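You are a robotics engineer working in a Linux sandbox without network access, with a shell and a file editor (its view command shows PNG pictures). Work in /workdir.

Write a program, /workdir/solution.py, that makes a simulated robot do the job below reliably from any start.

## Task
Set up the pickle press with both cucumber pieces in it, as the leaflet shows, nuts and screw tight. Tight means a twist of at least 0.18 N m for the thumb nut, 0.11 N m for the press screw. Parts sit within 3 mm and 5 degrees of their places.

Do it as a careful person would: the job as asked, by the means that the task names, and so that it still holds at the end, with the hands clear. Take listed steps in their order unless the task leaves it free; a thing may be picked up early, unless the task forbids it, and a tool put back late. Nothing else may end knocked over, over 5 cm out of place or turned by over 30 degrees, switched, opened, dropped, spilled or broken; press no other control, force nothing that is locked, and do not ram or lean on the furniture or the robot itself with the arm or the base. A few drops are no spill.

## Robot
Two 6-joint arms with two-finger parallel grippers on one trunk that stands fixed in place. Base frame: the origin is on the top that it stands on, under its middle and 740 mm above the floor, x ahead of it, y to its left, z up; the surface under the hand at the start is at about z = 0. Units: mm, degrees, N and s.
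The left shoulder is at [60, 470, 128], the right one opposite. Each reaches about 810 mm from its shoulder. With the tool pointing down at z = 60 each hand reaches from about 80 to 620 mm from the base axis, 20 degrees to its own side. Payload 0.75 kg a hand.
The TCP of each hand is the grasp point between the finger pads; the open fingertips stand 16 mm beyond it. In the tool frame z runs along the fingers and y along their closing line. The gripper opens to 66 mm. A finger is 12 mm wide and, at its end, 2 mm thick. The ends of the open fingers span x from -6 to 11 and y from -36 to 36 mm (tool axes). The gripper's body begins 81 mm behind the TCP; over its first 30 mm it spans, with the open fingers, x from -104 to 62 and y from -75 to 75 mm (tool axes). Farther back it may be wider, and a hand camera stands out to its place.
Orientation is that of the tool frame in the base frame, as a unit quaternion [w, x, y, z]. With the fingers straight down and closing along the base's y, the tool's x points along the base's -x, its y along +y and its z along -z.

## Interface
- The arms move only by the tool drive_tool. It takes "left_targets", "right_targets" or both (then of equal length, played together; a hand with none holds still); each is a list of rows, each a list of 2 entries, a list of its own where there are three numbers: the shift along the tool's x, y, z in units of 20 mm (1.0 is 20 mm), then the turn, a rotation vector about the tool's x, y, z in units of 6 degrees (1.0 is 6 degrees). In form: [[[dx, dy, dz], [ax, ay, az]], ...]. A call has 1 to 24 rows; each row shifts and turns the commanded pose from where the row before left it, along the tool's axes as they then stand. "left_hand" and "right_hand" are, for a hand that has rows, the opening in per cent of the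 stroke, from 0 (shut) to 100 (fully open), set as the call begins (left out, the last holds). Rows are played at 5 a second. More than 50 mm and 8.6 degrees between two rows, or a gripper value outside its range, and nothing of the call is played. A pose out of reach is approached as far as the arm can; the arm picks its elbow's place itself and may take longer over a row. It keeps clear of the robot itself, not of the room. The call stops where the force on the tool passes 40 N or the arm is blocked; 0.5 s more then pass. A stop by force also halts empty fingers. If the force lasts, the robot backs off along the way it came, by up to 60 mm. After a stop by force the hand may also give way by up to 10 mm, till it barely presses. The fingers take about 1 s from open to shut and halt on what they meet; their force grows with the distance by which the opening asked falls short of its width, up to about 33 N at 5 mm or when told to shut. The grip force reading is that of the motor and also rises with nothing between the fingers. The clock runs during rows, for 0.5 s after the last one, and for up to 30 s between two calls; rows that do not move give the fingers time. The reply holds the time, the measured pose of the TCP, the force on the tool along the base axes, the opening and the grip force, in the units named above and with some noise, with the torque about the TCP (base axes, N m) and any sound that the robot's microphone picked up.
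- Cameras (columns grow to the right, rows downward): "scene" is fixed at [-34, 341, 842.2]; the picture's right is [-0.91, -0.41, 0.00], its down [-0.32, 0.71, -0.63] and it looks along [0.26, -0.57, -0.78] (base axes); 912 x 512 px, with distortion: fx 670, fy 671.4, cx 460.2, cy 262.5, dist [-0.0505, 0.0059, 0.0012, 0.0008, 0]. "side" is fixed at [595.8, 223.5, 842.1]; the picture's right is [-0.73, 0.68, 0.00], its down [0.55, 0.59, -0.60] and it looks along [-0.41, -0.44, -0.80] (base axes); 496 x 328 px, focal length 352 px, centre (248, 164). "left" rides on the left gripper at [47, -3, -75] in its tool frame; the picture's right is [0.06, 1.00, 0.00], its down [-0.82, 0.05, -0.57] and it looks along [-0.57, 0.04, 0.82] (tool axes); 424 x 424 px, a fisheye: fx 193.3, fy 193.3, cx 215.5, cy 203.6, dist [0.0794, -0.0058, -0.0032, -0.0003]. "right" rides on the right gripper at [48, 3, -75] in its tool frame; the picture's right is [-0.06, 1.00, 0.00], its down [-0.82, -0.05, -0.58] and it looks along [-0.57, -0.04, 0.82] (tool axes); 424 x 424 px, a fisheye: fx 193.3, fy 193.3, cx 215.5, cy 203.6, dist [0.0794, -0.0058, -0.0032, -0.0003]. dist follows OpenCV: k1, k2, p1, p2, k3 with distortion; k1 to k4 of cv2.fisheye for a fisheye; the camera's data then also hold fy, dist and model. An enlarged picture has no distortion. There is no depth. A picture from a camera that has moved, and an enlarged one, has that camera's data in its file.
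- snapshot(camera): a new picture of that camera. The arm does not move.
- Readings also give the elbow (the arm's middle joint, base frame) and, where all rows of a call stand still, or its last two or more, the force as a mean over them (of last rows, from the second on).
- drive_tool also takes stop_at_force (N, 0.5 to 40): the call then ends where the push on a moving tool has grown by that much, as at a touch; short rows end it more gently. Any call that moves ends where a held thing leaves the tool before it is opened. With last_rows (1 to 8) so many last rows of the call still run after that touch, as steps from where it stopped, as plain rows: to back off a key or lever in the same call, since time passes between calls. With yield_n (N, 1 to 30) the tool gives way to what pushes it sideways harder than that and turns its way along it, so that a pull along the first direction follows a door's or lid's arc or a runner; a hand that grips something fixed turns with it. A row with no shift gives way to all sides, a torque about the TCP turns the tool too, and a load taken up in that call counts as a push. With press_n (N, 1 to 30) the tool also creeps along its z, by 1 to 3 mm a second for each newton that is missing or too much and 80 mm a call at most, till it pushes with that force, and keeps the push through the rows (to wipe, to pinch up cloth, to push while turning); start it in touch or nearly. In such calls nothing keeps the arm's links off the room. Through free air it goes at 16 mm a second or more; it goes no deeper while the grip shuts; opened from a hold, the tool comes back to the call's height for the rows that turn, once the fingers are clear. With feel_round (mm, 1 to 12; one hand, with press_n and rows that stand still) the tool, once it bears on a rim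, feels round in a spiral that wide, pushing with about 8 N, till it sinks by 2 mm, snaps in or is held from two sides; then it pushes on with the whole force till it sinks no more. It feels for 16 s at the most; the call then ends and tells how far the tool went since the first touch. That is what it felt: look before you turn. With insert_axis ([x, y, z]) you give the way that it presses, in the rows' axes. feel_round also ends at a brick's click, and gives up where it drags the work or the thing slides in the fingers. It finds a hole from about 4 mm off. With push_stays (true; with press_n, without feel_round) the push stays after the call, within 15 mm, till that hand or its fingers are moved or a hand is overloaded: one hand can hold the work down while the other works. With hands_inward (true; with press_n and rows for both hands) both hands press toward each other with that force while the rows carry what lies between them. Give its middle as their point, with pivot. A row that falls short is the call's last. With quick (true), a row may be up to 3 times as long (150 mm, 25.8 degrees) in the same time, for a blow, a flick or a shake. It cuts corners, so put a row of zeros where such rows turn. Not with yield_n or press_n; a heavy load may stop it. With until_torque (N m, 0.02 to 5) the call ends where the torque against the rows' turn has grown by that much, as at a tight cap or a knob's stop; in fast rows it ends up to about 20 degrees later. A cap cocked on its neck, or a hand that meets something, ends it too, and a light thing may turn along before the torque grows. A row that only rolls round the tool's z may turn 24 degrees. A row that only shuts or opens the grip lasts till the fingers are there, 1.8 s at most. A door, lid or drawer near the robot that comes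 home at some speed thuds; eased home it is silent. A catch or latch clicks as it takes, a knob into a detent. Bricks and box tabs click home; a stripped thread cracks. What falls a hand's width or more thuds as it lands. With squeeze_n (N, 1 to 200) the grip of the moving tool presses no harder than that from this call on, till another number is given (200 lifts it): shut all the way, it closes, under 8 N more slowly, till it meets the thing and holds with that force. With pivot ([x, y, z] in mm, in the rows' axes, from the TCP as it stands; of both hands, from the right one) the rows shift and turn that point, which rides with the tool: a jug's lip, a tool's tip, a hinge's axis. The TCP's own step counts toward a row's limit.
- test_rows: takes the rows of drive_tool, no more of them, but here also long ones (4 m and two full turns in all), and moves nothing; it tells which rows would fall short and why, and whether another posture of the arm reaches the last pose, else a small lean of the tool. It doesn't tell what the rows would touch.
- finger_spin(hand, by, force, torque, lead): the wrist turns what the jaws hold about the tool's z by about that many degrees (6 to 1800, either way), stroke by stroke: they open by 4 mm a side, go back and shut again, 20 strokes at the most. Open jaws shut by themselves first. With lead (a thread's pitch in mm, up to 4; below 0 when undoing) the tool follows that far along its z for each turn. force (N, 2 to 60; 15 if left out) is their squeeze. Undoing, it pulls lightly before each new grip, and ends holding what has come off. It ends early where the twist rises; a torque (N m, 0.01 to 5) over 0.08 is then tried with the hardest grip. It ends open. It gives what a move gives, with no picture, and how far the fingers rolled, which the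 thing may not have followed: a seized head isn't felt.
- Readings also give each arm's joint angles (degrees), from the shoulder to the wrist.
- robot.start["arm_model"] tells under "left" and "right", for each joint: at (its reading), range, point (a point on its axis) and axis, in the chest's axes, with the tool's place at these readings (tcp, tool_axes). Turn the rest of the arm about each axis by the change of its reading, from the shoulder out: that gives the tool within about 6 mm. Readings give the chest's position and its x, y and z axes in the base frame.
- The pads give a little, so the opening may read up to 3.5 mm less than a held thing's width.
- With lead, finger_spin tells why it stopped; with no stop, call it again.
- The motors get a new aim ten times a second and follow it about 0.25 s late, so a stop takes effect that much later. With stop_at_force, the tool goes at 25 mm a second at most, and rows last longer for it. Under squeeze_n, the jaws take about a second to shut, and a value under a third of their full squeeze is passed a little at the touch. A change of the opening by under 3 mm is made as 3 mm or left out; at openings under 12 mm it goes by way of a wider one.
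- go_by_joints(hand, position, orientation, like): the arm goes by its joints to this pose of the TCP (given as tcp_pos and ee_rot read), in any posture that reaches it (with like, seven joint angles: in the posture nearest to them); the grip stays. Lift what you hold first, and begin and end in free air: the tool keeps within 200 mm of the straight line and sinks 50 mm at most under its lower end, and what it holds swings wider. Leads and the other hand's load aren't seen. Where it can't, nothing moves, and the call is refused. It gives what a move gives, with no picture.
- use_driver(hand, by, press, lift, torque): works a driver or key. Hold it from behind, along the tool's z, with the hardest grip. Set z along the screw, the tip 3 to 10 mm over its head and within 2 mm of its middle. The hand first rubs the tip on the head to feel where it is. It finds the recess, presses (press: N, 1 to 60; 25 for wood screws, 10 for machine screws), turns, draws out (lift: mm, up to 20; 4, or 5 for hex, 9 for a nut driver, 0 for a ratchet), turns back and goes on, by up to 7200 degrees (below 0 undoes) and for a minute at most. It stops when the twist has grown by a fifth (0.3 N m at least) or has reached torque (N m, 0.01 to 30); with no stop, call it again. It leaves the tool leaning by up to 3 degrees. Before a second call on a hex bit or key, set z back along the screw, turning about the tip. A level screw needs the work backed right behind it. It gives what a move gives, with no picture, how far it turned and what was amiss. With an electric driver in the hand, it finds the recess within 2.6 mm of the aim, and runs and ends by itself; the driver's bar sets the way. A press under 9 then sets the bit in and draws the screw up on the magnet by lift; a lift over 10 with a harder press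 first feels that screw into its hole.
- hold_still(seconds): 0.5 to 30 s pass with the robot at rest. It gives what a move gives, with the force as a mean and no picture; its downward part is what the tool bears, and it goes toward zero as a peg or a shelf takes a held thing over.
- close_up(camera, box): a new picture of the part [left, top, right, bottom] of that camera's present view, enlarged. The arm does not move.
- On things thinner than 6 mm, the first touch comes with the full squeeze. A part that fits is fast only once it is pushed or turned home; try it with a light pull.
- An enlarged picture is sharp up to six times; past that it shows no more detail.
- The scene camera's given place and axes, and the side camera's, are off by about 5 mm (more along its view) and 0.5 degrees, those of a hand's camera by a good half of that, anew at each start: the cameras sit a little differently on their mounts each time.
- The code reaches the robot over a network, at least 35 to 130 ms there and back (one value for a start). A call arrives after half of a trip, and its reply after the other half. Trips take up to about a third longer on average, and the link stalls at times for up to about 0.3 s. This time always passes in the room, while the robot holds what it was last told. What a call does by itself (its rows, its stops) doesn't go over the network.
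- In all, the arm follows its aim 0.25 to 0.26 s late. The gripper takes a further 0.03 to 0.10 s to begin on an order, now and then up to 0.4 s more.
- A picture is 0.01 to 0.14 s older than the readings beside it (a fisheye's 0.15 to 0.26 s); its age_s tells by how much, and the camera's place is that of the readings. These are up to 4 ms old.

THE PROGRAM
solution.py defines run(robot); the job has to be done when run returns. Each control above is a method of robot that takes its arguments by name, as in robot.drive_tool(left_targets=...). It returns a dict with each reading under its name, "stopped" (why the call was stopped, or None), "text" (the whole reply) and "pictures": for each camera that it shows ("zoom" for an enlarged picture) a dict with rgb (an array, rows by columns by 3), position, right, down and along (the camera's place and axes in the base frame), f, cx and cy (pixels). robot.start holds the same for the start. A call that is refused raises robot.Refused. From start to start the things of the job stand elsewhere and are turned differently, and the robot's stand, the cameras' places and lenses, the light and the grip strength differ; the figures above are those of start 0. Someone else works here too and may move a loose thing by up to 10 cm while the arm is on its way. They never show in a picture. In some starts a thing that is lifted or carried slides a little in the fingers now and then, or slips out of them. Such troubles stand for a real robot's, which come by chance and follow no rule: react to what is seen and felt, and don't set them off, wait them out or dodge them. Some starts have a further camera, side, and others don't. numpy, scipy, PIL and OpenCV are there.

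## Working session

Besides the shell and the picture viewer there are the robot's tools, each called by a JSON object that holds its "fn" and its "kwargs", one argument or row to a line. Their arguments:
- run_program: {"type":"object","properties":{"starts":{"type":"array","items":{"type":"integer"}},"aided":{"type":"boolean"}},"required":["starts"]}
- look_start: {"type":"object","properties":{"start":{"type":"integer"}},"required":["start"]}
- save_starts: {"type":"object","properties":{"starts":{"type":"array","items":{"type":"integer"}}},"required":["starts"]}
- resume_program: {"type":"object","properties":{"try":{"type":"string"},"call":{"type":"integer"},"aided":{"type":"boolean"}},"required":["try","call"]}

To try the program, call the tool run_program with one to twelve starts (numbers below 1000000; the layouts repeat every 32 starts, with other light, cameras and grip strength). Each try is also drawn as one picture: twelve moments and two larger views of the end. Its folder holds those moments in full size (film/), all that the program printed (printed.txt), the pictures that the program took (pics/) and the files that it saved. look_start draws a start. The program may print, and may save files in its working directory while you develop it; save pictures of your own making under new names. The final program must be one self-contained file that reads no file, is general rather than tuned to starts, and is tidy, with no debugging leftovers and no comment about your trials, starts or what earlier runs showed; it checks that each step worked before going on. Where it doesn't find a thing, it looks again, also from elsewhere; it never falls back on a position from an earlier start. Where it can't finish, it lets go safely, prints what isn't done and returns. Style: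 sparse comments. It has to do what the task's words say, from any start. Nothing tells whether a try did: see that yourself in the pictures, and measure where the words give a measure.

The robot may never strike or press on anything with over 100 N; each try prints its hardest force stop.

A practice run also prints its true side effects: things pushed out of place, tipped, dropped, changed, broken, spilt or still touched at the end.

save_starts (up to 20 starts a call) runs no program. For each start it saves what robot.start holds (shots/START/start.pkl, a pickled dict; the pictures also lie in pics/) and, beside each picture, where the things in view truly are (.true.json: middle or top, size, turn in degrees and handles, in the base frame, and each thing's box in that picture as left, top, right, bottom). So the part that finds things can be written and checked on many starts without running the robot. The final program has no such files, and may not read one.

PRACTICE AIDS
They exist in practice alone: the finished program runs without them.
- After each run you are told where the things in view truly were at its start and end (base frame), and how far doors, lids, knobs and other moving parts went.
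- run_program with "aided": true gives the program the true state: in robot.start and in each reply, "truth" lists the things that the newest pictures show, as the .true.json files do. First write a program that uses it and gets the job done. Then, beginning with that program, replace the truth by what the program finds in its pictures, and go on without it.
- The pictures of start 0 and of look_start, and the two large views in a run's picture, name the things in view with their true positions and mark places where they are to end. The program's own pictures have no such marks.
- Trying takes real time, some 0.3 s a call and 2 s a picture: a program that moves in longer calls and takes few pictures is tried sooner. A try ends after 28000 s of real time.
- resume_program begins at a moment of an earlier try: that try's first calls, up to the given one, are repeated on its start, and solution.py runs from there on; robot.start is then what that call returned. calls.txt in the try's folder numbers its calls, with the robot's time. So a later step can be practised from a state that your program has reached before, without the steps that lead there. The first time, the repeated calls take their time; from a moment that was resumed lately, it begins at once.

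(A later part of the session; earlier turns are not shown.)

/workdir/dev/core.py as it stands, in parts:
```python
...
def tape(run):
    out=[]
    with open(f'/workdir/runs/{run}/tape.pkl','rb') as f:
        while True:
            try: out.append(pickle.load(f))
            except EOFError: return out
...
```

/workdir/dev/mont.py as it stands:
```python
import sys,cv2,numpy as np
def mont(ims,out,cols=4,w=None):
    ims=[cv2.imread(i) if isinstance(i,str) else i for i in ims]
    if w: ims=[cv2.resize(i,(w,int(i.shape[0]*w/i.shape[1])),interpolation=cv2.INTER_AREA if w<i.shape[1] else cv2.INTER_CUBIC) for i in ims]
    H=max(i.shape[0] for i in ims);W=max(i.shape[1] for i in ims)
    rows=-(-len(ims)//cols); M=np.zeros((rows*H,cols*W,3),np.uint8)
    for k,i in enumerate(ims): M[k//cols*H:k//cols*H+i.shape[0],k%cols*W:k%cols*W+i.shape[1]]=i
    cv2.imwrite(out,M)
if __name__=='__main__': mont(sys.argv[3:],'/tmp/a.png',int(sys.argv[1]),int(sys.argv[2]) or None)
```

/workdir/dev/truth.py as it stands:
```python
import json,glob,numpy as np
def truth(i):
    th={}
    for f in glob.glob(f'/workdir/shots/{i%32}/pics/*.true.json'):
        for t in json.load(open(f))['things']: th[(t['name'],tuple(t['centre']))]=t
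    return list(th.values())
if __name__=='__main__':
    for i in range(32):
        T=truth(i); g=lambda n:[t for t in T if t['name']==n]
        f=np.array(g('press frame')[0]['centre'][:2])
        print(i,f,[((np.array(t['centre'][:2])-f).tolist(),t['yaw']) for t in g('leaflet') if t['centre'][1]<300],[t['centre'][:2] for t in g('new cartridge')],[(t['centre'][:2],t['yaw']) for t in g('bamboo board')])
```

```bash
cd /workdir && cat src/30_fit.py src/40_find.py; cat dev/hooks.py dev/trial.py dev/x.py dev/build.py dev/plantest.py dev/brief.sh dev/show.py dev/sub.py
```

```text
# ---------------------------------------------------------------- fitting outlines to pictures

def hidden(P, origin, thing, others):
    """Which points lie behind something, seen from origin."""
    d = origin - P
    steps = np.minimum(np.geomspace(2.5, 160, 26)[None, :], norm(d, axis=1)[:, None])
    Q = P[:, None] + unit(d)[:, None] * steps[..., None]
    out = thing.distance(Q).min(1) < -1.0
    for other in others:
        if other is not thing and other.distance(P).min() < 160:
            out |= other.distance(Q).min(1) < 0.5
    return out


def strength(profile, look, step, width):
    """How much the colours along each search line look like the wanted edge, place by place."""
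    lag = int(round((1 if look in ("steel", "bead", "dark", "hole") else 1.5) / step))
    rise = np.roll(profile, -lag, 1) - np.roll(profile, lag, 1)
    rise /= np.clip(profile.mean((1, 2), keepdims=True) / 120, 0.5, 1)
    if look == "steel":
        return norm(rise, axis=2) * 0.6
    rise = rise @ np.float32(LOOKS[look])
    if look == "bead":
        half, at = np.round(np.maximum(width, 2) / 2 / step).astype(int)[:, None], np.arange(rise.shape[1])
        inner, outer = (np.take_along_axis(rise, (at + s * half) % len(at), 1) for s in (-1, 1))
        return 1.5 * np.sqrt(np.maximum(-inner, 0) * np.maximum(outer, 0))
    return rise


def match_edges(view, thing, reach, others):
    """Finds the thing's edges within reach (mm) of where its pose puts them."""
    mask = view.mask * (thing.kind != "fingers")
    groups = [g for g in thing.edges(view.origin) if len(g[0])]
    if not groups:
        return None
    local, tangent, outward = (np.vstack([g[k] for g in groups]) for k in range(3))
    group = np.concatenate([np.full(len(g[0]), k) for k, g in enumerate(groups)])
    P, R = apply(thing.T, local), thing.T[:3, :3]
    uv = view.project(P)
    keep = view.inside(uv)
    if keep.any():
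        keep[keep] = (sample(mask, uv[keep][:, None])[:, 0] == 0) & ~hidden(P[keep], view.origin, thing, others)
    if keep.sum() < 4:
        return None
    local, P, uv, group = local[keep], P[keep], uv[keep], group[keep]
    along = (view.project(P + 0.1 * tangent[keep] @ R.T) - uv) * 10
    normal = unit(along[:, ::-1] * (1, -1))
    normal *= np.sign(((view.project(P + 0.1 * outward[keep] @ R.T) - uv) * normal).sum(1))[:, None]
    across = unit(np.cross(P - view.origin, tangent[keep] @ R.T))
    scale = norm(view.project(P + 0.1 * across) - uv, axis=1) * 10
    span = float(np.clip(reach * np.median(scale), 1.5, 70))
    step = 0.5 if span < 10 else 1.0
    pad = 3 + (1.6 * scale.max() if thing.kind == "dish" else 0)
    s = np.arange(-int((span + pad) / step), int((span + pad) / step) + 1) * step
    lines = uv[:, None] + s[None, :, None] * normal[:, None]
    profile = sum(sample(view.rgb, lines + k * unit(along)[:, None]) for k in (-1, 0, 1)) / 3
    score = np.zeros(lines.shape[:2], np.float32)
    for k, g in enumerate(groups):
        if (group == k).any():
            score[group == k] = strength(profile[group == k], g[3], step, 3 * scale[group == k])
    peak = (score >= np.roll(score, 1, 1)) & (score > np.roll(score, -1, 1)) & (np.abs(s) <= span)
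    peak &= view.inside(lines) & (sample(mask, lines) == 0)
    best = np.clip((score * peak * (1 - 0.5 * (s / span) ** 2)).argmax(1), 1, len(s) - 2)
    a, b, c = (score[np.arange(len(best)), best + k] for k in (-1, 0, 1))
    offset = s[best] + step * np.clip((a - c) / (2 * (a - 2 * b + c) - 1e-6), -0.5, 0.5)
    found = (b > 11) & peak[np.arange(len(best)), best]
    return dict(view=view, thing=thing, local=local, target=uv + offset[:, None] * normal, normal=normal,
                found=found, scale=scale, span=span, group=group)


def misses(m):
    return ((m["view"].project(apply(m["thing"].T, m["local"])) - m["target"]) * m["normal"]).sum(1)


def fit(views, things, reaches, others=(), slack=None, calibrate=False):
    """Moves the things (and, if asked, the cameras) until their edges lie on those of the pictures."""
    rigs = list({id(v.rig): v.rig for v in views if v.rig}.values()) if calibrate else []
    loose = list(views) if slack is not None else []
    at, size = {}, 0
    for item in list(things) + loose + rigs:
        at[id(item)] = slice(size, size + (14 if isinstance(item, Rig) else 6))
        size = at[id(item)].stop
    begin = [t.T for t in things]
    sigma = np.concatenate([t.sigma for t in things] + [slack if v.rig else vec(5, 5, 5, 0.5, 0.5, 0.5) for v in loose]
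                           + [r.sigma for r in rigs])
    axes = np.eye(size)
    for t in things:
        axes[at[id(t)], at[id(t)]] = np.kron(np.eye(2), t.axes)
    prior = axes @ np.diag(sigma ** -2.0) @ axes.T
    for reach in reaches:
        matches = [match_edges(v, t, reach, others) for v in views for t in things]
        matches = [m for m in matches if m]
        for narrow in (2, 3.5, 5):
            drift = np.concatenate([between(T, t.T) for T, t in zip(begin, things)] + [v.slack for v in loose]
                                   + [r.x - r.mean for r in rigs])
            H, g = prior.copy(), prior @ drift
            by_rig = {id(v): v.rig.jacobian(v.q) for v in views if v.rig and calibrate}
            for m in matches:
                view, thing = m["view"], m["thing"]
                P = apply(thing.T, m["local"])
                uv, r = view.project(P), misses(m)
                pull = np.column_stack([((view.project(P + 0.05 * e) - uv) * m["normal"]).sum(1) * 20 for e in np.eye(3)])
                J = np.zeros((len(P), size))
                J[:, at[id(thing)]] = np.hstack([pull, np.radians(np.cross(P - thing.p, pull))])
                by_view = -np.hstack([pull, np.radians(np.cross(P - view.origin, pull))])
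                if loose:
                    J[:, at[id(view)]] = by_view
                if id(view) in by_rig:
                    J[:, at[id(view.rig)]] = by_view @ by_rig[id(view)]
                noise = np.hypot(0.9, 0.3 * m["scale"])
                w = m["found"] / (1 + (r / np.maximum(m["span"] / narrow, 0.6 * noise)) ** 2) ** 2 / noise ** 2
                H += J.T @ (J * w[:, None])
                g += J.T @ (w * r)
            move = -np.linalg.solve(H, g)
            for t in things:
                t.T = nudge(t.T, move[at[id(t)]])
            for r in rigs:
                r.x = r.x + move[at[id(r)]]
            for v in loose:
                v.slack = v.slack + move[at[id(v)]]
            for v in views:
                v.place()
    spread = np.sqrt(np.diag(np.linalg.inv(H)))
    for t in things:
        good = [m["found"] & (np.abs(misses(m)) < np.hypot(1.0, 0.8 * m["scale"])) for m in matches if m["thing"] is t]
        t.seen = int(sum(g.sum() for g in good))
        t.support = t.seen / max(1, sum(len(g) for g in good))
        t.spread = spread[at[id(t)]]
    return matches


# ---------------------------------------------------------------- finding things

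TABLE = (-60, 620, -620, 440)

# colour, height at which it shows, length, width, corner radius, turn after which it looks the same
PATTERNS = {
    "frame": ("wood", 16, 226, 132, 2, 180), "yoke": ("wood", 12, 216, 36, 1, 180), "lid": ("wood", 6, 118, 74, 8, 180),
    "stand": ("wood", 15, 51, 51, 1, 90), "board": ("straw", 6, 100, 112, 1, 180), "nut": ("brass", 11, 28, 28, 14, 0),
    "cucumber": ("green", 15, 98, 30, 4, 180), "screw": ("red", 21, 25, 41, 5, 180), "cartridge": ("blue", 75, 54, 54, 27, 0),
    "dish": ("bead", DISH_H - 1.5, DISH_L - 3, DISH_W - 3, 8.5, 180),
}


def colour_maps(view):
    """How much each pixel looks like each material, and which pixels show the table's things at all."""
    if view.colours is None:
        hue, sat, val = cv2.split(cv2.cvtColor(view.rgb / 255, cv2.COLOR_RGB2HSV))
        hue = (hue + 60) % 360 - 60

        def over(v, level, soft):
            return np.clip((v - level) / soft + 0.5, 0, 1)

        def shade(low, high, saturation):
            return over(hue, low, 4) * over(-hue, -high, 4) * over(sat, saturation, 0.1) * over(val, 0.2, 0.1)

        size = 2 * int(max(2, view.f[0] / 80)) + 1
        red, blue = view.rgb[..., 0], view.rgb[..., 2]
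        dark, cool = (cv2.morphologyEx(v, cv2.MORPH_BLACKHAT, np.ones((size, size))) for v in (red, red - blue))
        bead = over(dark, 14, 12) * over(cool, 8, 6) * over(blue - red, 0, 10)
        view.colours = dict(
            wood=shade(16, 40, 0.2), brass=shade(39, 60, 0.55), green=shade(72, 140, 0.22), red=shade(-18, 12, 0.35),
            straw=shade(41, 64, 0.22), blue=shade(190, 220, 0.42), bead=cv2.dilate(bead, np.ones((2, 2))),
            clear=((view.mask == 0) & ((val > 0.24) | (sat > 0.35))).astype(np.float32))
    return view.colours


def plan_view(views, colour, cells):
    """The share of a colour at these points, over all the views, and where any view sees them."""
    total = weight = np.zeros(cells.shape[:2], np.float32)
    for view in views:
        uv, maps, ray = view.project(cells), colour_maps(view), view.origin - cells
        steep = np.clip(unit(ray)[..., 2] - 0.45, 0, 1)
        w = view.inside(uv) * sample(maps["clear"], uv) * steep * view.f[0] / norm(ray, axis=-1)
        total, weight = total + w * sample(maps[colour], uv), weight + w
    return np.float32(total / (weight + 1e-6)), np.float32(weight > 0.01)


def candidates(kind, views, others, area, floor, count):
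    """The likeliest places of a thing that lies on this floor: (score, x, y, yaw)."""
    colour, height, length, width, r, period = PATTERNS[kind]
    cell = 2.5 if kind == "dish" else np.clip(length / 30, 2.5, 5)
    x, y = np.meshgrid(np.arange(area[0], area[1], cell), np.arange(area[2], area[3], cell), indexing="ij")
    cells = np.dstack([x, y, np.full_like(x, floor + height)])
    share, seen = plan_view(views, colour, cells)
    for other in others:
        if other.kind in PATTERNS and other.kind != "dish" and floor < 1 and other.p[2] < 30:
            level = cells * (1, 1, 0) + (0, 0, other.p[2] + (other.kind not in ("cucumber", "screw")))
            if other.kind != "board" or kind == "nut":
                seen *= other.distance(level) > 1
    half = int((np.hypot(length, width) / 2 + 14) / cell)
    grid = np.dstack([*np.mgrid[-half:half + 1, -half:half + 1] * cell, np.zeros((2 * half + 1,) * 2)])
    best, turned = np.full_like(share, -1), np.zeros_like(share)
    for yaw in np.arange(0, period or 1, 5 if length > 100 else 9):
        d = prism_distance(apply(turn(z=-yaw), grid), (length, width, r, -999, 999, 0, 0))
        inner, outer = (np.abs(d) < 2.2, np.abs(np.abs(d) - 9) < 3) if kind == "dish" else (d < -1, np.abs(d - 8) < 4)
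        (a, na), (b, nb) = ([cv2.filter2D(m, -1, np.float32(k / k.sum()), borderType=cv2.BORDER_CONSTANT)
                             for m in (share * seen, seen)] for k in (inner, outer))
        score = a / np.maximum(na, 0.7) - b / np.maximum(nb, 0.3)
        turned[score > best] = yaw
        best = np.maximum(best, score)
    out = []
    while len(out) < count and best.max() > 0.15:
        i = np.unravel_index(best.argmax(), best.shape)
        out.append((best[i], x[i], y[i], turned[i]))
        best[np.hypot(x - x[i], y - y[i]) < max(0.7 * min(length, width), 0.3 * length)] = -1
    return out


def lying(kind, x, y, floor, yaw):
    """The ways in which a thing may lie whose colour shows at this place."""
    if kind == "cucumber":
        ways = [(flat(x, y, floor + CUCUMBER_R + 1, yaw) @ turn(y=90), vec(30, 30, 3, 4, 4, 20))]
    elif kind == "screw":
        ways = [(flat(x, y, floor + 21, yaw + flip) @ turn(y=-lean), vec(30, 30, 1, 4, 4, 20))
                for flip in (0, 180) for lean in (90, 68)]
    else:
        ways = [(flat(x, y, floor, yaw), RESTING)]
    return [Thing(kind, T, sigma) for T, sigma in ways]


def best_views(views, thing, count):
    def worth(view):
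        uv = view.project(thing.p + np.mgrid[-1:2, -1:2, 0:1].reshape(3, -1).T * min(PATTERNS[thing.kind][2:4]) / 2)
        shown = view.inside(uv) * (sample(view.mask, uv[:, None])[:, 0] == 0)
        return shown.mean() * view.f[0] / norm(view.origin - thing.p) * unit(view.origin - thing.p)[2]
    return sorted(views, key=worth, reverse=True)[:count]


def find(kind, views, others=(), area=TABLE, floor=0.0, count=4):
    """Things of this kind whose outlines fit the views, the most convincing first."""
    found = []
    for score, x, y, yaw in candidates(kind, views, others, area, floor, count):
        ways = lying(kind, x, y, floor, yaw)
        for thing in ways:
            fit(best_views(views, thing, 4), [thing], (8, 4, 2), others)
        thing = max(ways, key=lambda t: t.support)
        thing.score = score
        if thing.support > 0.35 and thing.seen >= 12 and norm(thing.p[:2] - (x, y)) < 20:
            found.append(thing)
    return sorted(found, key=lambda t: -t.score * t.support)
# development only: logging, recording, checkpoints
import pickle, sys, time, traceback, copyreg, types
np.set_printoptions(precision=2,suppress=True,linewidth=200)
_log=open('log.txt','w'); _T=[0.0]; _TR=[]
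def log(*a): print(f'[{_T[0]:6.1f}]',*a,file=_log,flush=True)
class Tape:
    def __init__(s,robot): s.r=robot; s.start=robot.start; s.Refused=robot.Refused; s.n=0; s.f=open('tape.pkl','wb'); s.put('start',{},robot.start)
    def put(s,name,k,r):
        r=dict(r); r['pictures']={c:dict(p,rgb=cv2.imencode('.png',np.asarray(p['rgb']))[1]) for c,p in (r.get('pictures') or {}).items()}
        pickle.dump((name,k,r),s.f); s.f.flush()
    def __getattr__(s,name):
        if name.startswith('__'): raise AttributeError(name)
        def call(**k):
            try: r=getattr(s.r,name)(**k)
            except s.Refused as e: log('REFUSED',name,e); s.put(name,k,dict(refused=str(e))); raise
            s.n+=1; _T[0]=r.get('time',_T[0]) or _T[0]; s.put(name,k,r)
            if r.get('truth'): _TR[:]=r['truth'] if isinstance(r['truth'],list) else r['truth']['things']
            if r.get('stopped'): log('STOPPED',name,r['stopped'])
            odd=[l for l in r['text'].splitlines() if not l.startswith(('left_','right_','chest','time','hardest press','stops so far','stopped in','left joints allow','right joints allow'))]
            if odd and name not in('snapshot','close_up'): log('  >',name,s.n,'|',' / '.join(odd))
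            return r
        return call
_fr=open('friction.txt','w')
_play=Arm.play
def play(s,legs,*a,**k):
    q0=s.q; r=_play(s,legs,*a,**k)
    print(s.name,int(k.get('learn',True) and r and s.aim_known),int(bool(s.held)),*np.r_[q0,legs[-1][-1],s.aim,s.q,s.way,s.force].round(3),file=_fr,flush=True)
    return r
Arm.play=play
_settle=Arm.settle
def settle(s,T,tol,*a,**k):
    tip=k.get('tip',vec(0,0,16)); e=s.miss(T,tip)[0]; n=s.robot.n; r=_settle(s,T,tol,*a,**k)
    if s.robot.n>n: log('  settle',e[:3],'->',s.miss(T,tip)[0],s.robot.n-n,r)
    return r
Arm.settle=settle
def wrap(cls,name,say):
    f=getattr(cls,name) if cls else globals()[name]
    def g(*a,**k):
        try: r=f(*a,**k)
        except Exception as e: log('!!',name,type(e).__name__,e,traceback.extract_tb(e.__traceback__)[-1].lineno); raise
        m=say(r,*a,**k)
        if m is not None: log(m)
        return r
    if cls: setattr(cls,name,staticmethod(g) if isinstance(cls.__dict__.get(name),staticmethod) else g)
    else: globals()[name]=g
def _p(t): return f"{t.kind} {t.p} h{heading(t.T[:3,2 if t.kind in('cucumber','screw') else 0]):.1f} t{tilt(t.T):.1f} s{t.support:.2f}/{t.seen}"+_tr(t)
def _tr(t):
    c=[x for x in _TR if t.kind in x['name'] and (t.kind!='screw' or 'stand' not in x['name'])]
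    if not c: return ''
    x=min(c,key=lambda x:norm(x['centre']-t.p)); return f" TRUE {x['centre']} {x.get('yaw')}"
wrap(None,'plan',lambda m,arms,room,t,*a:f'PLAN {t.kind} {t.p} {m.arm.name} final={m.final} cost {m.cost:.1f} lean {180-tilt(t.T@m.grip.G):.0f} G {m.grip.G[:3,3]} goal {m.goal[:3,3]}')
wrap(Handler,'refit',lambda r,s,v,t,*a,**k:f'  refit #{s.robot.n} {r} {_p(t)}')
wrap(Handler,'spot',lambda r,s,t,*a:f'  spot #{s.robot.n} {r} {_p(t)}')
wrap(Handler,'pick',lambda r,s,arm,t,g:f'  picked #{s.robot.n} w {arm.width} off {between(inv(g.G),inv(arm.grasp))}')
wrap(Handler,'inspect',lambda r,s,arm,g:f'  inspect #{s.robot.n} w {arm.width} off {between(inv(g.G),inv(arm.grasp))} {_p(arm.held)}')
wrap(Handler,'lower',lambda r,s,arm,goal,*a,**k:f'  lower #{s.robot.n} {between(goal,arm.held.T)} F {arm.force}')
wrap(Job,'check',lambda r,s,*a,**k:f'  check #{s.robot.n} {r}')
def checkpoint(job,name):
    pickle.dump({a.name:a.rig.x for a in job.arms},open('rigs.pkl','wb'))
    parts=job.room.parts; job.arms[0].drive([STILL])
    st=dict(parts=[dict(vars(t)) for t in parts],placed=[parts.index(t) for t in job.placed],n=job.robot.n,
        arms=[{k:(dict(vars(v)) if k=='rig' else parts.index(v) if k=='held' and v else v) for k,v in vars(a).items() if k not in('robot','room')} for a in job.arms])
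    pickle.dump(st,open(f'ck_{name}.pkl','wb')); log('== checkpoint',name,'call',job.robot.n)
def restore(robot,path):
    st=pickle.load(open(path,'rb')); _T[0]=robot.start['time']; new=lambda c,d:(lambda o:(vars(o).update(d),o)[1])(c.__new__(c))
    job=Job.__new__(Job); job.robot=robot; job.room=room=Room(); job.views=[]; room.parts=[new(Thing,d) for d in st['parts']]; room.frame=room.all('frame')[0]
    job.placed=[room.parts[i] for i in st['placed']]; job.arms=[]; robot.n=st['n']
    for d in st['arms']:
        a=new(Arm,dict(d,lag=d.get('lag',LAG.copy()))); a.rig=new(Rig,d['rig']); a.robot=robot; a.room=room; job.arms.append(a)
        if a.held is not None: a.held=room.parts[a.held]
    pickle.dump({a.name:a.rig.x for a in job.arms},open('rigs.pkl','wb')); open('base.txt','w').write(f'{DEV[1]} {robot.n}')
    return job
wrap(Arm,'sink',lambda r,s,T,tip=vec(0,0,16),*a:f'  sink {r} {s.miss(T,tip)[0][:3]} F {s.force}')
wrap(Turner,'tighten',lambda r,arm,t:f'  TIGHTEN #{arm.robot.n} {r} q5 {arm.q[5]:.0f} M {arm.twist} lag {arm.aim[5]-arm.q[5]:.2f} w {arm.width} z {t.p[2]:.1f}')
wrap(Turner,'stroke',lambda r,arm,t:f'  stroke {r} {arm.T[:3,3]} q5 {arm.q[5]:.0f} M {arm.twist} w {arm.width} F {arm.force}')
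exec(compile(open('/workdir/dev/trial.py').read(),'trial','exec'))
STEPS=['survey','seat_dish','load_cucumbers','lay_lid','fit_yoke','tighten_nuts','stand_screw','drive_screw']
def run(robot):
    """DEV = [last step] or [last step, run to resume, checkpoint]; last step 'x' runs dev/x.py"""
    t0=time.time(); robot=Tape(robot); steps=STEPS[:STEPS.index(DEV[0])+1] if DEV and DEV[0]!='x' else STEPS
    if len(DEV)>1: job=restore(robot,f'/workdir/runs/{DEV[1]}/ck_{DEV[2]}.pkl'); steps=steps[steps.index(DEV[2])+1:]
    else: job=Job(robot)
    try:
        if DEV and DEV[0]=='x': exec(compile(open('/workdir/dev/x.py').read(),'x','exec'),dict(globals(),job=job,robot=robot)); steps=[]
        for name in steps:
            getattr(job,name)()
            if name=='survey':
                for a in job.arms: log(a.name,a.rig.x)
                for t in job.room.parts: log(_p(t),round(float(t.score),2))
            checkpoint(job,name)
        for a in job.arms: job.park(a)
    except Exception: log(traceback.format_exc())
    log('wall',round(time.time()-t0))
room=job.room; screw=job.one('screw'); yoke=job.one('yoke')
def tru(): log('     TRUE',[(x['centre'],x['yaw'],x['tilt'],x['foot_top_z']) for x in _TR if x['name'] in('yoke bar','press screw')])
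goals=[room.frame.T @ flat(0,0,SHOULDER_Z+YOKE_H-SCREW_TIP-10,yaw) for yaw in range(0,360,15)]
m=plan(job.arms,room,screw,goals); arm,grip,goal=m.arm,m.grip,m.goal
job.pick(arm,screw,grip); g0=arm.grasp
arm.lift(15); job.close_look(arm,screw); tru()
wide=job.carry(arm,grip,goal,30); log(arm.q); tru(); 
goal=job.follow_frame([wide])@goal
job.refit([wide],yoke,[(yoke.T,FOLLOW,5),(yoke.T,FOLLOW*2,16)]); goal[:2,3]=yoke.p[:2]
arm.go(shift(z=22)@goal@arm.grasp,still=4); wide=job.inspect(arm,grip); tru()
z=arm.magnify(wide,apply(goal,[(x,y,SCREW_TIP+10+h) for x in(-14,14) for y in (-14,14) for h in(0,14)]))
job.refit([wide,z],yoke,[(yoke.T,FOLLOW,4)]); goal[:2,3]=yoke.p[:2]
robot.close_up(camera='scene',box=[int(v) for v in (View(robot.start['pictures'].get('scene') or robot.snapshot(camera='scene')['pictures']['scene']).project(screw.p-(0,0,25))[[0,1,0,1]]+(-70,-45,70,45))])
checkpoint(job,'stand_screw')
job.lower(arm,goal,10,FINE); v=arm.look(); arm.magnify(v,apply(screw.T,screw.skin())); tru()
import glob,sys
s=''.join(open(f).read() for f in sorted(glob.glob('/workdir/src/*.py')))
if len(sys.argv)<2 or sys.argv[1]!='final':
    s+='\n\nDEV = %r\nexec(compile(open("/workdir/dev/hooks.py").read(), "hooks", "exec"))\n'%(sys.argv[1:],)
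compile(s,'solution.py','exec'); open('/workdir/solution.py','w').write(s); print(len(s.splitlines()),'lines')
import sys; sys.path.insert(0,'/workdir/dev')
from core import *
for i in map(int,sys.argv[1:]):
    class R: start=pickle.load(open(f'/workdir/shots/{i}/start.pkl','rb'))
    job=Job(R); room=job.room; room.parts=true_things(i); room.frame=room.all('frame')[0]
    out=[]
    def bring(thing,goals,put):
        for k in range(3):
            t0=time.time()
            try: m=plan(job.arms,room,thing,goals())
            except Failed as e: out.append(f'{thing.kind} FAIL'); thing.T=goals()[0]; break
            out.append(f'{thing.kind[:2]}:{m.arm.name[0]}{"" if m.final else "*"}{m.cost:.0f}/{180-tilt(thing.T@m.grip.G):.0f}'+(f' ({time.time()-t0:.0f}s)' if time.time()-t0>6 else '')); thing.T=m.goal
            if m.final: break
        job.placed.append(thing)
    job.bring=bring
    for s in ('seat_dish','load_cucumbers','lay_lid','fit_yoke','tighten_nuts','stand_screw','drive_screw'):
        if hasattr(job,s): getattr(job,s)()
    print(i,room.frame.p[:2].astype(int),' '.join(out),flush=True)
#!/bin/bash
# brief.sh RUN [from time] [to time] [pattern]
awk -v a=${2:-0} -v b=${3:-99999} '{t=substr($0,2,6)+0; if (substr($0,1,1)!="[" || (t>=a && t<=b)) print}' /workdir/runs/$1/log.txt | grep -E "${4:-PLAN|==|STOPPED|!!| > |check #|lower #|REFUSED|spot|Error|File|wall}" | grep -v "| stops so far[^/]*$" | sed 's/  */ /g; s/\[ /[/g' | cut -c1-200
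import sys; sys.path.insert(0,'/workdir/dev')
from core import *
arms,V=views_of(sys.argv[1]); N=list(map(int,sys.argv[3:])) or [v.n for v in V if v.zoom][-12:]; print(N)
ims=[draw(v,[]) for n in N for v in V if v.n==n]
mont(ims,'/tmp/a.png',min(len(ims),int(sys.argv[2])),{1:900,2:620,3:480}.get(int(sys.argv[2]),400))
def sub(f,a,b):
    f='/workdir/'+f; s=open(f).read(); assert s.count(a)==1,(f,a,s.count(a)); open(f,'w').write(s.replace(a,b))
```

```bash
cd /workdir; cat dev/core.py; ls runs | tail -12
```

```text
import glob,pickle,sys,time
sys.path.insert(0,'/workdir/dev')
for _f in sorted(glob.glob('/workdir/src/*.py')): exec(compile(open(_f).read(),_f,'exec'))
from mont import mont
from truth import truth
np.set_printoptions(precision=2,suppress=True,linewidth=170)
SHO={'left':vec(60,470,128),'right':vec(60,-470,128)}
def tp(r,h): q=r[h+'_ee_rot']; return pose(r[h+'_tcp_pos'],Rotation.from_quat([*q[1:],q[0]]).as_matrix())
def load(run,rigs=None):
    d=pickle.load(open(f'/workdir/runs/{run}/rec.pkl','rb'))
    rigs=rigs or {h:Rig(SHO[h],inv(tp(d['start'],h))@camera_pose(d['start']['pictures'][h])) for h in SHO}
    V=[]
    for r in d['rec']:
        h=r['cam']; v=View(r['pic'],rigs[h],joints(SHO[h],tp(r['read'],h)),r['read'][h+'_gripper_width']) if h in SHO else View(r['pic'])
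        v.tag=r['tag']; v.cam=h; v.zoom=r['box'] is not None; V.append(v)
    return rigs,V
NAMES={'enamel dish':'dish','cucumber piece':'cucumber','drop lid':'lid','yoke bar':'yoke','thumb nut':'nut','press screw':'screw','bamboo board':'board','screw stand':'stand','press frame':'frame'}
def true_things(i):
    out=[]
    for t in truth(i):
        k=NAMES.get(t['name']); c=t['centre']
        if k=='cucumber': out.append(Thing(k,flat(*c,t['yaw'])@turn(y=90)))
        elif k=='screw': out.append(Thing(k,flat(*c,t['yaw'])@turn(y=-90)@shift(z=20)))
        elif k: out.append(Thing(k,flat(c[0],c[1],0,t['yaw'])))
    return out
def draw(v,things,up=1.0,mask=False):
    im=cv2.resize(np.clip(v.rgb,0,255).astype(np.uint8)[...,::-1],None,fx=up,fy=up,interpolation=cv2.INTER_CUBIC)
    for t in things:
        for g in t.edges(v.origin):
            if len(g[0]):
                for u in v.project(apply(t.T,g[0])):
                    if abs(u).max()<3000: cv2.circle(im,(int(((u[0]+.5)*up-.5)*8),int(((u[1]+.5)*up-.5)*8)),7,(255,0,255),-1,cv2.LINE_AA,3)
    if mask:
        m=cv2.resize(v.finger_mask(0),im.shape[1::-1],interpolation=cv2.INTER_NEAREST); cv2.drawContours(im,cv2.findContours(m,cv2.RETR_LIST,cv2.CHAIN_APPROX_NONE)[0],-1,(0,255,255),1)
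    return im
def report(matches):
    import collections; D=collections.defaultdict(list)
    for m in matches:
        r=-misses(m)/m['scale']
        for k in set(m['group']): s=(m['group']==k); D[(m['thing'].kind,k)].append((r[s&m['found']],s.sum()))
    for k in sorted(D):
        r=np.concatenate([x[0] for x in D[k]]); n=sum(x[1] for x in D[k])
        if len(r): print(k[0],int(k[1]),f'{len(r)}/{n} out {np.median(r):.2f} mad {np.median(abs(r-np.median(r))):.2f}')
def tape(run):
    out=[]
    with open(f'/workdir/runs/{run}/tape.pkl','rb') as f:
        while True:
            try: out.append(pickle.load(f))
            except EOFError: return out
def views_of(run,X=None):
    """all hand views of a run, rebuilt from its tape"""
    Tp=tape(run); dec=lambda p:dict(p,rgb=cv2.imdecode(p['rgb'],1))
    import os; root,n0=run,0
    while os.path.exists(f'/workdir/runs/{root}/base.txt'):
        root,n=open(f'/workdir/runs/{root}/base.txt').read().split(); n0=n0 or int(n)
    s0=pickle.load(open(f'/workdir/runs/{root}/tape.pkl','rb'))[2]
    class R: start=dict(s0,pictures={c:dec(p) for c,p in s0['pictures'].items()})
    arms={h:Arm(R,h,Room()) for h in SHO}; V=[]
    if X is None:
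        try: X=pickle.load(open(f'/workdir/runs/{run}/rigs.pkl','rb'))
        except FileNotFoundError: X={}
    for h in X: arms[h].rig.x=np.array(X[h])
    for h in arms: arms[h].read(Tp[0][2])
    for n,(name,k,r) in enumerate([x for x in Tp[1:] if 'refused' not in x[2]],1+n0):
        if 'right_tcp_pos' in r:
            for h in arms:
                if h+'_targets' in k or k.get('hand')==h: arms[h].read(r)
        if name in('snapshot','close_up') and 'pictures' in r:
            h=k['camera']; p=dec(list(r['pictures'].values())[0]); a=arms.get(h)
            v=View(p,a.rig,a.q,a.width,a.gain if name=='close_up' else None) if a else View(p)
            if a: a.gain=v.gain
            v.n,v.cam,v.zoom=n,h,name=='close_up'; V.append(v)
    return arms,V
class Replay:
    """hands back a run's replies in order"""
    class Refused(Exception): pass
    def __init__(s,run):
        s.T=tape(run); s.n=0; s.start=s.dec(s.T[0][2])
    def dec(s,r): return dict(r,pictures={c:dict(p,rgb=cv2.imdecode(p['rgb'],1)) for c,p in r['pictures'].items()})
    def __getattr__(s,name):
        def call(**k):
            s.n+=1
            while name!='drive_tool' and s.T[s.n][0]=='drive_tool': s.n+=1
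            if name=='drive_tool' and s.T[s.n][0]!=name: s.n-=1; return s.last
            assert s.T[s.n][0]==name,(s.n,name,s.T[s.n][0]); r=s.dec(s.T[s.n][2])
            if name=='drive_tool': s.last=r
            return r
        return call
def pt(t): return f"{t.kind} {t.p} h{heading(t.T[:3,2 if t.kind in('cucumber','screw') else 0]):.1f} t{tilt(t.T):.1f} s{t.support:.2f}/{t.seen}"
016_start32
017_start32
018_start32
019_start32
020_start32
021_start32
022_start32
023_start34
023_start37
024_start32
025_start37
026_start37
```

```bash
cd /workdir && ls start0/pics /tmp/*.png | head -60; cat runs/026_start37/log.txt | cut -c1-330 | head -30; cat runs/025_start37/log.txt | cut -c1-330 | head -40
```

```text
/tmp/a.png
/tmp/b.png

start0/pics:
000_left.json
000_left.png
000_right.json
000_right.png
000_scene.json
000_scene.png
000_side.json
000_side.png
[ 650.4] PLAN screw [ 204.6  -347.97   20.8 ] right final=True cost 1.7 lean 29 G [-1.41  0.    2.65] goal [ 400.18 -121.79  148.19]
[ 658.6]   refit #398 True screw [ 206.49 -348.44   20.51] h-56.7 t93.0 s0.81/97 TRUE [192.0, -330.0, 21.0] 123.0
[ 661.2]   > drive_tool 400 | right hand out of reach, approached as far as the arm can: row 3 (row 3: the arm would meet the robot's body; short by 5.0 mm and 0.0 degrees)
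[ 662.6] !! pick Retry  1311
[ 662.6] Traceback (most recent call last):
  File "trial", line 8, in run
  File "x", line 5, in <module>
  File "hooks", line 39, in g
  File "solution.py", line 1311, in pick
    raise Retry
<run_path>.Retry

[ 662.6] wall 10
[ 650.4] PLAN screw [ 204.6  -347.97   20.8 ] right final=True cost 1.7 lean 29 G [5.66 0.   6.4 ] goal [ 400.18 -121.79  148.19]
[ 658.4]   refit #398 True screw [ 206.26 -348.45   20.17] h-56.8 t93.3 s0.81/97 TRUE [192.0, -330.0, 21.0] 123.0
[ 662.8]   picked #401 w 40.6 off [ 1.22  0.01 -0.74 -0.05 -0.21  0.14]
[ 671.9]   refit #406 True screw [ 407.12 -120.3   170.95] h-174.9 t8.1 s0.66/69 TRUE [411.0, -122.0, 150.0] -171.0
[ 671.9]   inspect #406 w 40.0 off [-3.49  1.15  6.93 -0.41 -8.77  0.55] screw [ 407.12 -120.3   170.95] h-174.9 t8.1 s0.66/69 TRUE [411.0, -122.0, 150.0] -171.0
[ 671.9] [ 65.23  10.3  107.16 -71.7   56.43 105.04]
[ 671.9]      TRUE [([411.0, -122.0, 150.0], -171.0, 15, [115.0, 185.0]), ([393.0, -115.0, 62.0], -92.0, 0, [0.0, 124.0])]
[ 673.0] == checkpoint stand_screw call 408
[ 673.0]   refit #408 False frame [ 399.91 -122.51    0.19] h90.7 t0.3 s0.41/21 TRUE [393.0, -115.0, 62.0] -92.0
[ 682.4]   settle [-0.4   3.06 -1.82] -> [ 1.12 -0.38  2.01  0.59  0.1  -0.44] 6 False
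[ 686.5]   sink False [-2.68 -2.95 -6.5 ] F [-0.8 -0.4 12.9]
[ 686.5]   lower #418 [ 1.39  4.96 10.44 -2.32 -1.43  1.66] F [-0.8 -0.4 12.9]
[ 686.5]      TRUE [([404.0, -119.0, 138.0], -169.0, 9, [104.0, 172.0]), ([393.0, -115.0, 62.0], -92.0, 0, [0.0, 124.0])]
[ 688.7]   > drive_tool 421 | heard: thud
[ 688.7]      TRUE [([191.0, -161.0, 30.0], 41.0, 180, [0.0, 60.0]), ([393.0, -115.0, 62.0], -92.0, 0, [0.0, 124.0])]
[ 690.7]      TRUE [([191.0, -161.0, 30.0], 41.0, 180, [0.0, 60.0]), ([393.0, -115.0, 62.0], -92.0, 0, [0.0, 124.0])]
[ 694.3] wall 57
```

View /workdir/start0/pics/000_scene.png

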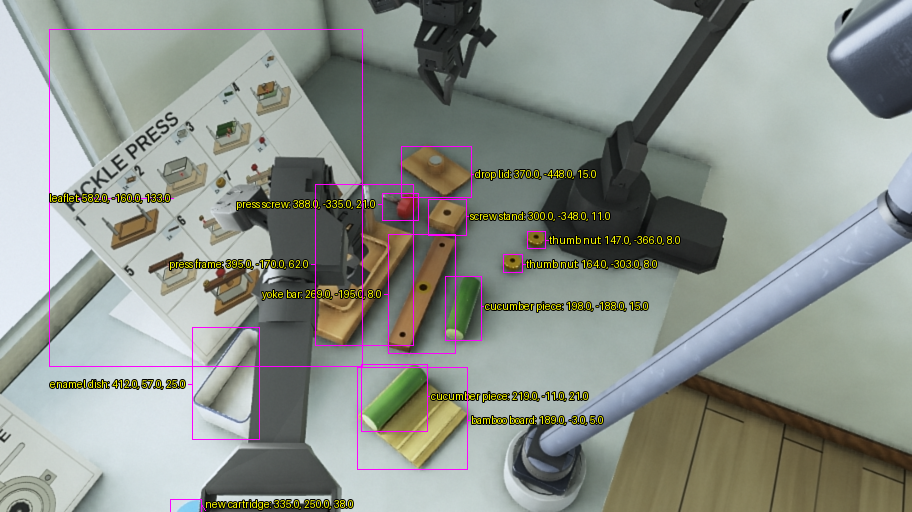

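```bash
cd /workdir && cat > /tmp/t3.py <<'E'
import sys; sys.path.insert(0,'/workdir/dev')
from core import *
for n,(name,k,r) in enumerate(tape('026_start37'),394):
    if name=='drive_tool': print(n,r['right_tcp_pos'],r['right_joint angles'],r['right_elbow'],len(k['right_targets']), [l for l in r['text'].splitlines() if 'reach' in l or 'allow' in l])
E
python3 /tmp/t3.py; python3 dev/show.py 025_start37 3 405 406 419 420 398
```

```text
395 [231.1, -365.7, 199.4] [7.1, -24.6, 0.0, 124.0, 24.5, 93.7, 54.9] [-10.0, -479.1, 426.2] 24 ["right joints allow a turn about the tool's z of: [120.0, -230.0]"]
396 [218.1, -369.0, 63.9] [5.2, -14.4, 0.0, 144.9, 28.0, 66.7, 46.9] [43.0, -471.9, 433.0] 10 ["right joints allow a turn about the tool's z of: [120.0, -220.0]"]
399 [218.1, -369.4, 56.8] [3.5, -12.0, 0.0, 145.4, 29.8, 66.0, 43.8] [56.0, -470.1, 433.8] 3 ["right joints allow a turn about the tool's z of: [130.0, -220.0]"]
400 [208.0, -352.8, 23.1] [8.4, -6.4, 0.0, 149.2, 34.4, 56.7, 41.2] [85.0, -466.1, 432.9] 5 ["right hand out of reach, approached as far as the arm can: row 3 (row 3: the arm would meet the robot's body; short by 5.0 mm and 0.0 degrees)", "right joints allow a turn about the tool's z of: [0.0, 0.0]"]
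401 [217.5, -370.1, 58.9] [3.3, -12.0, 0.0, 145.0, 29.6, 67.1, 43.6] [55.9, -470.3, 434.1] 4 ["right joints allow a turn about the tool's z of: [130.0, -220.0]"]
[405, 406, 419, 420, 398]
```

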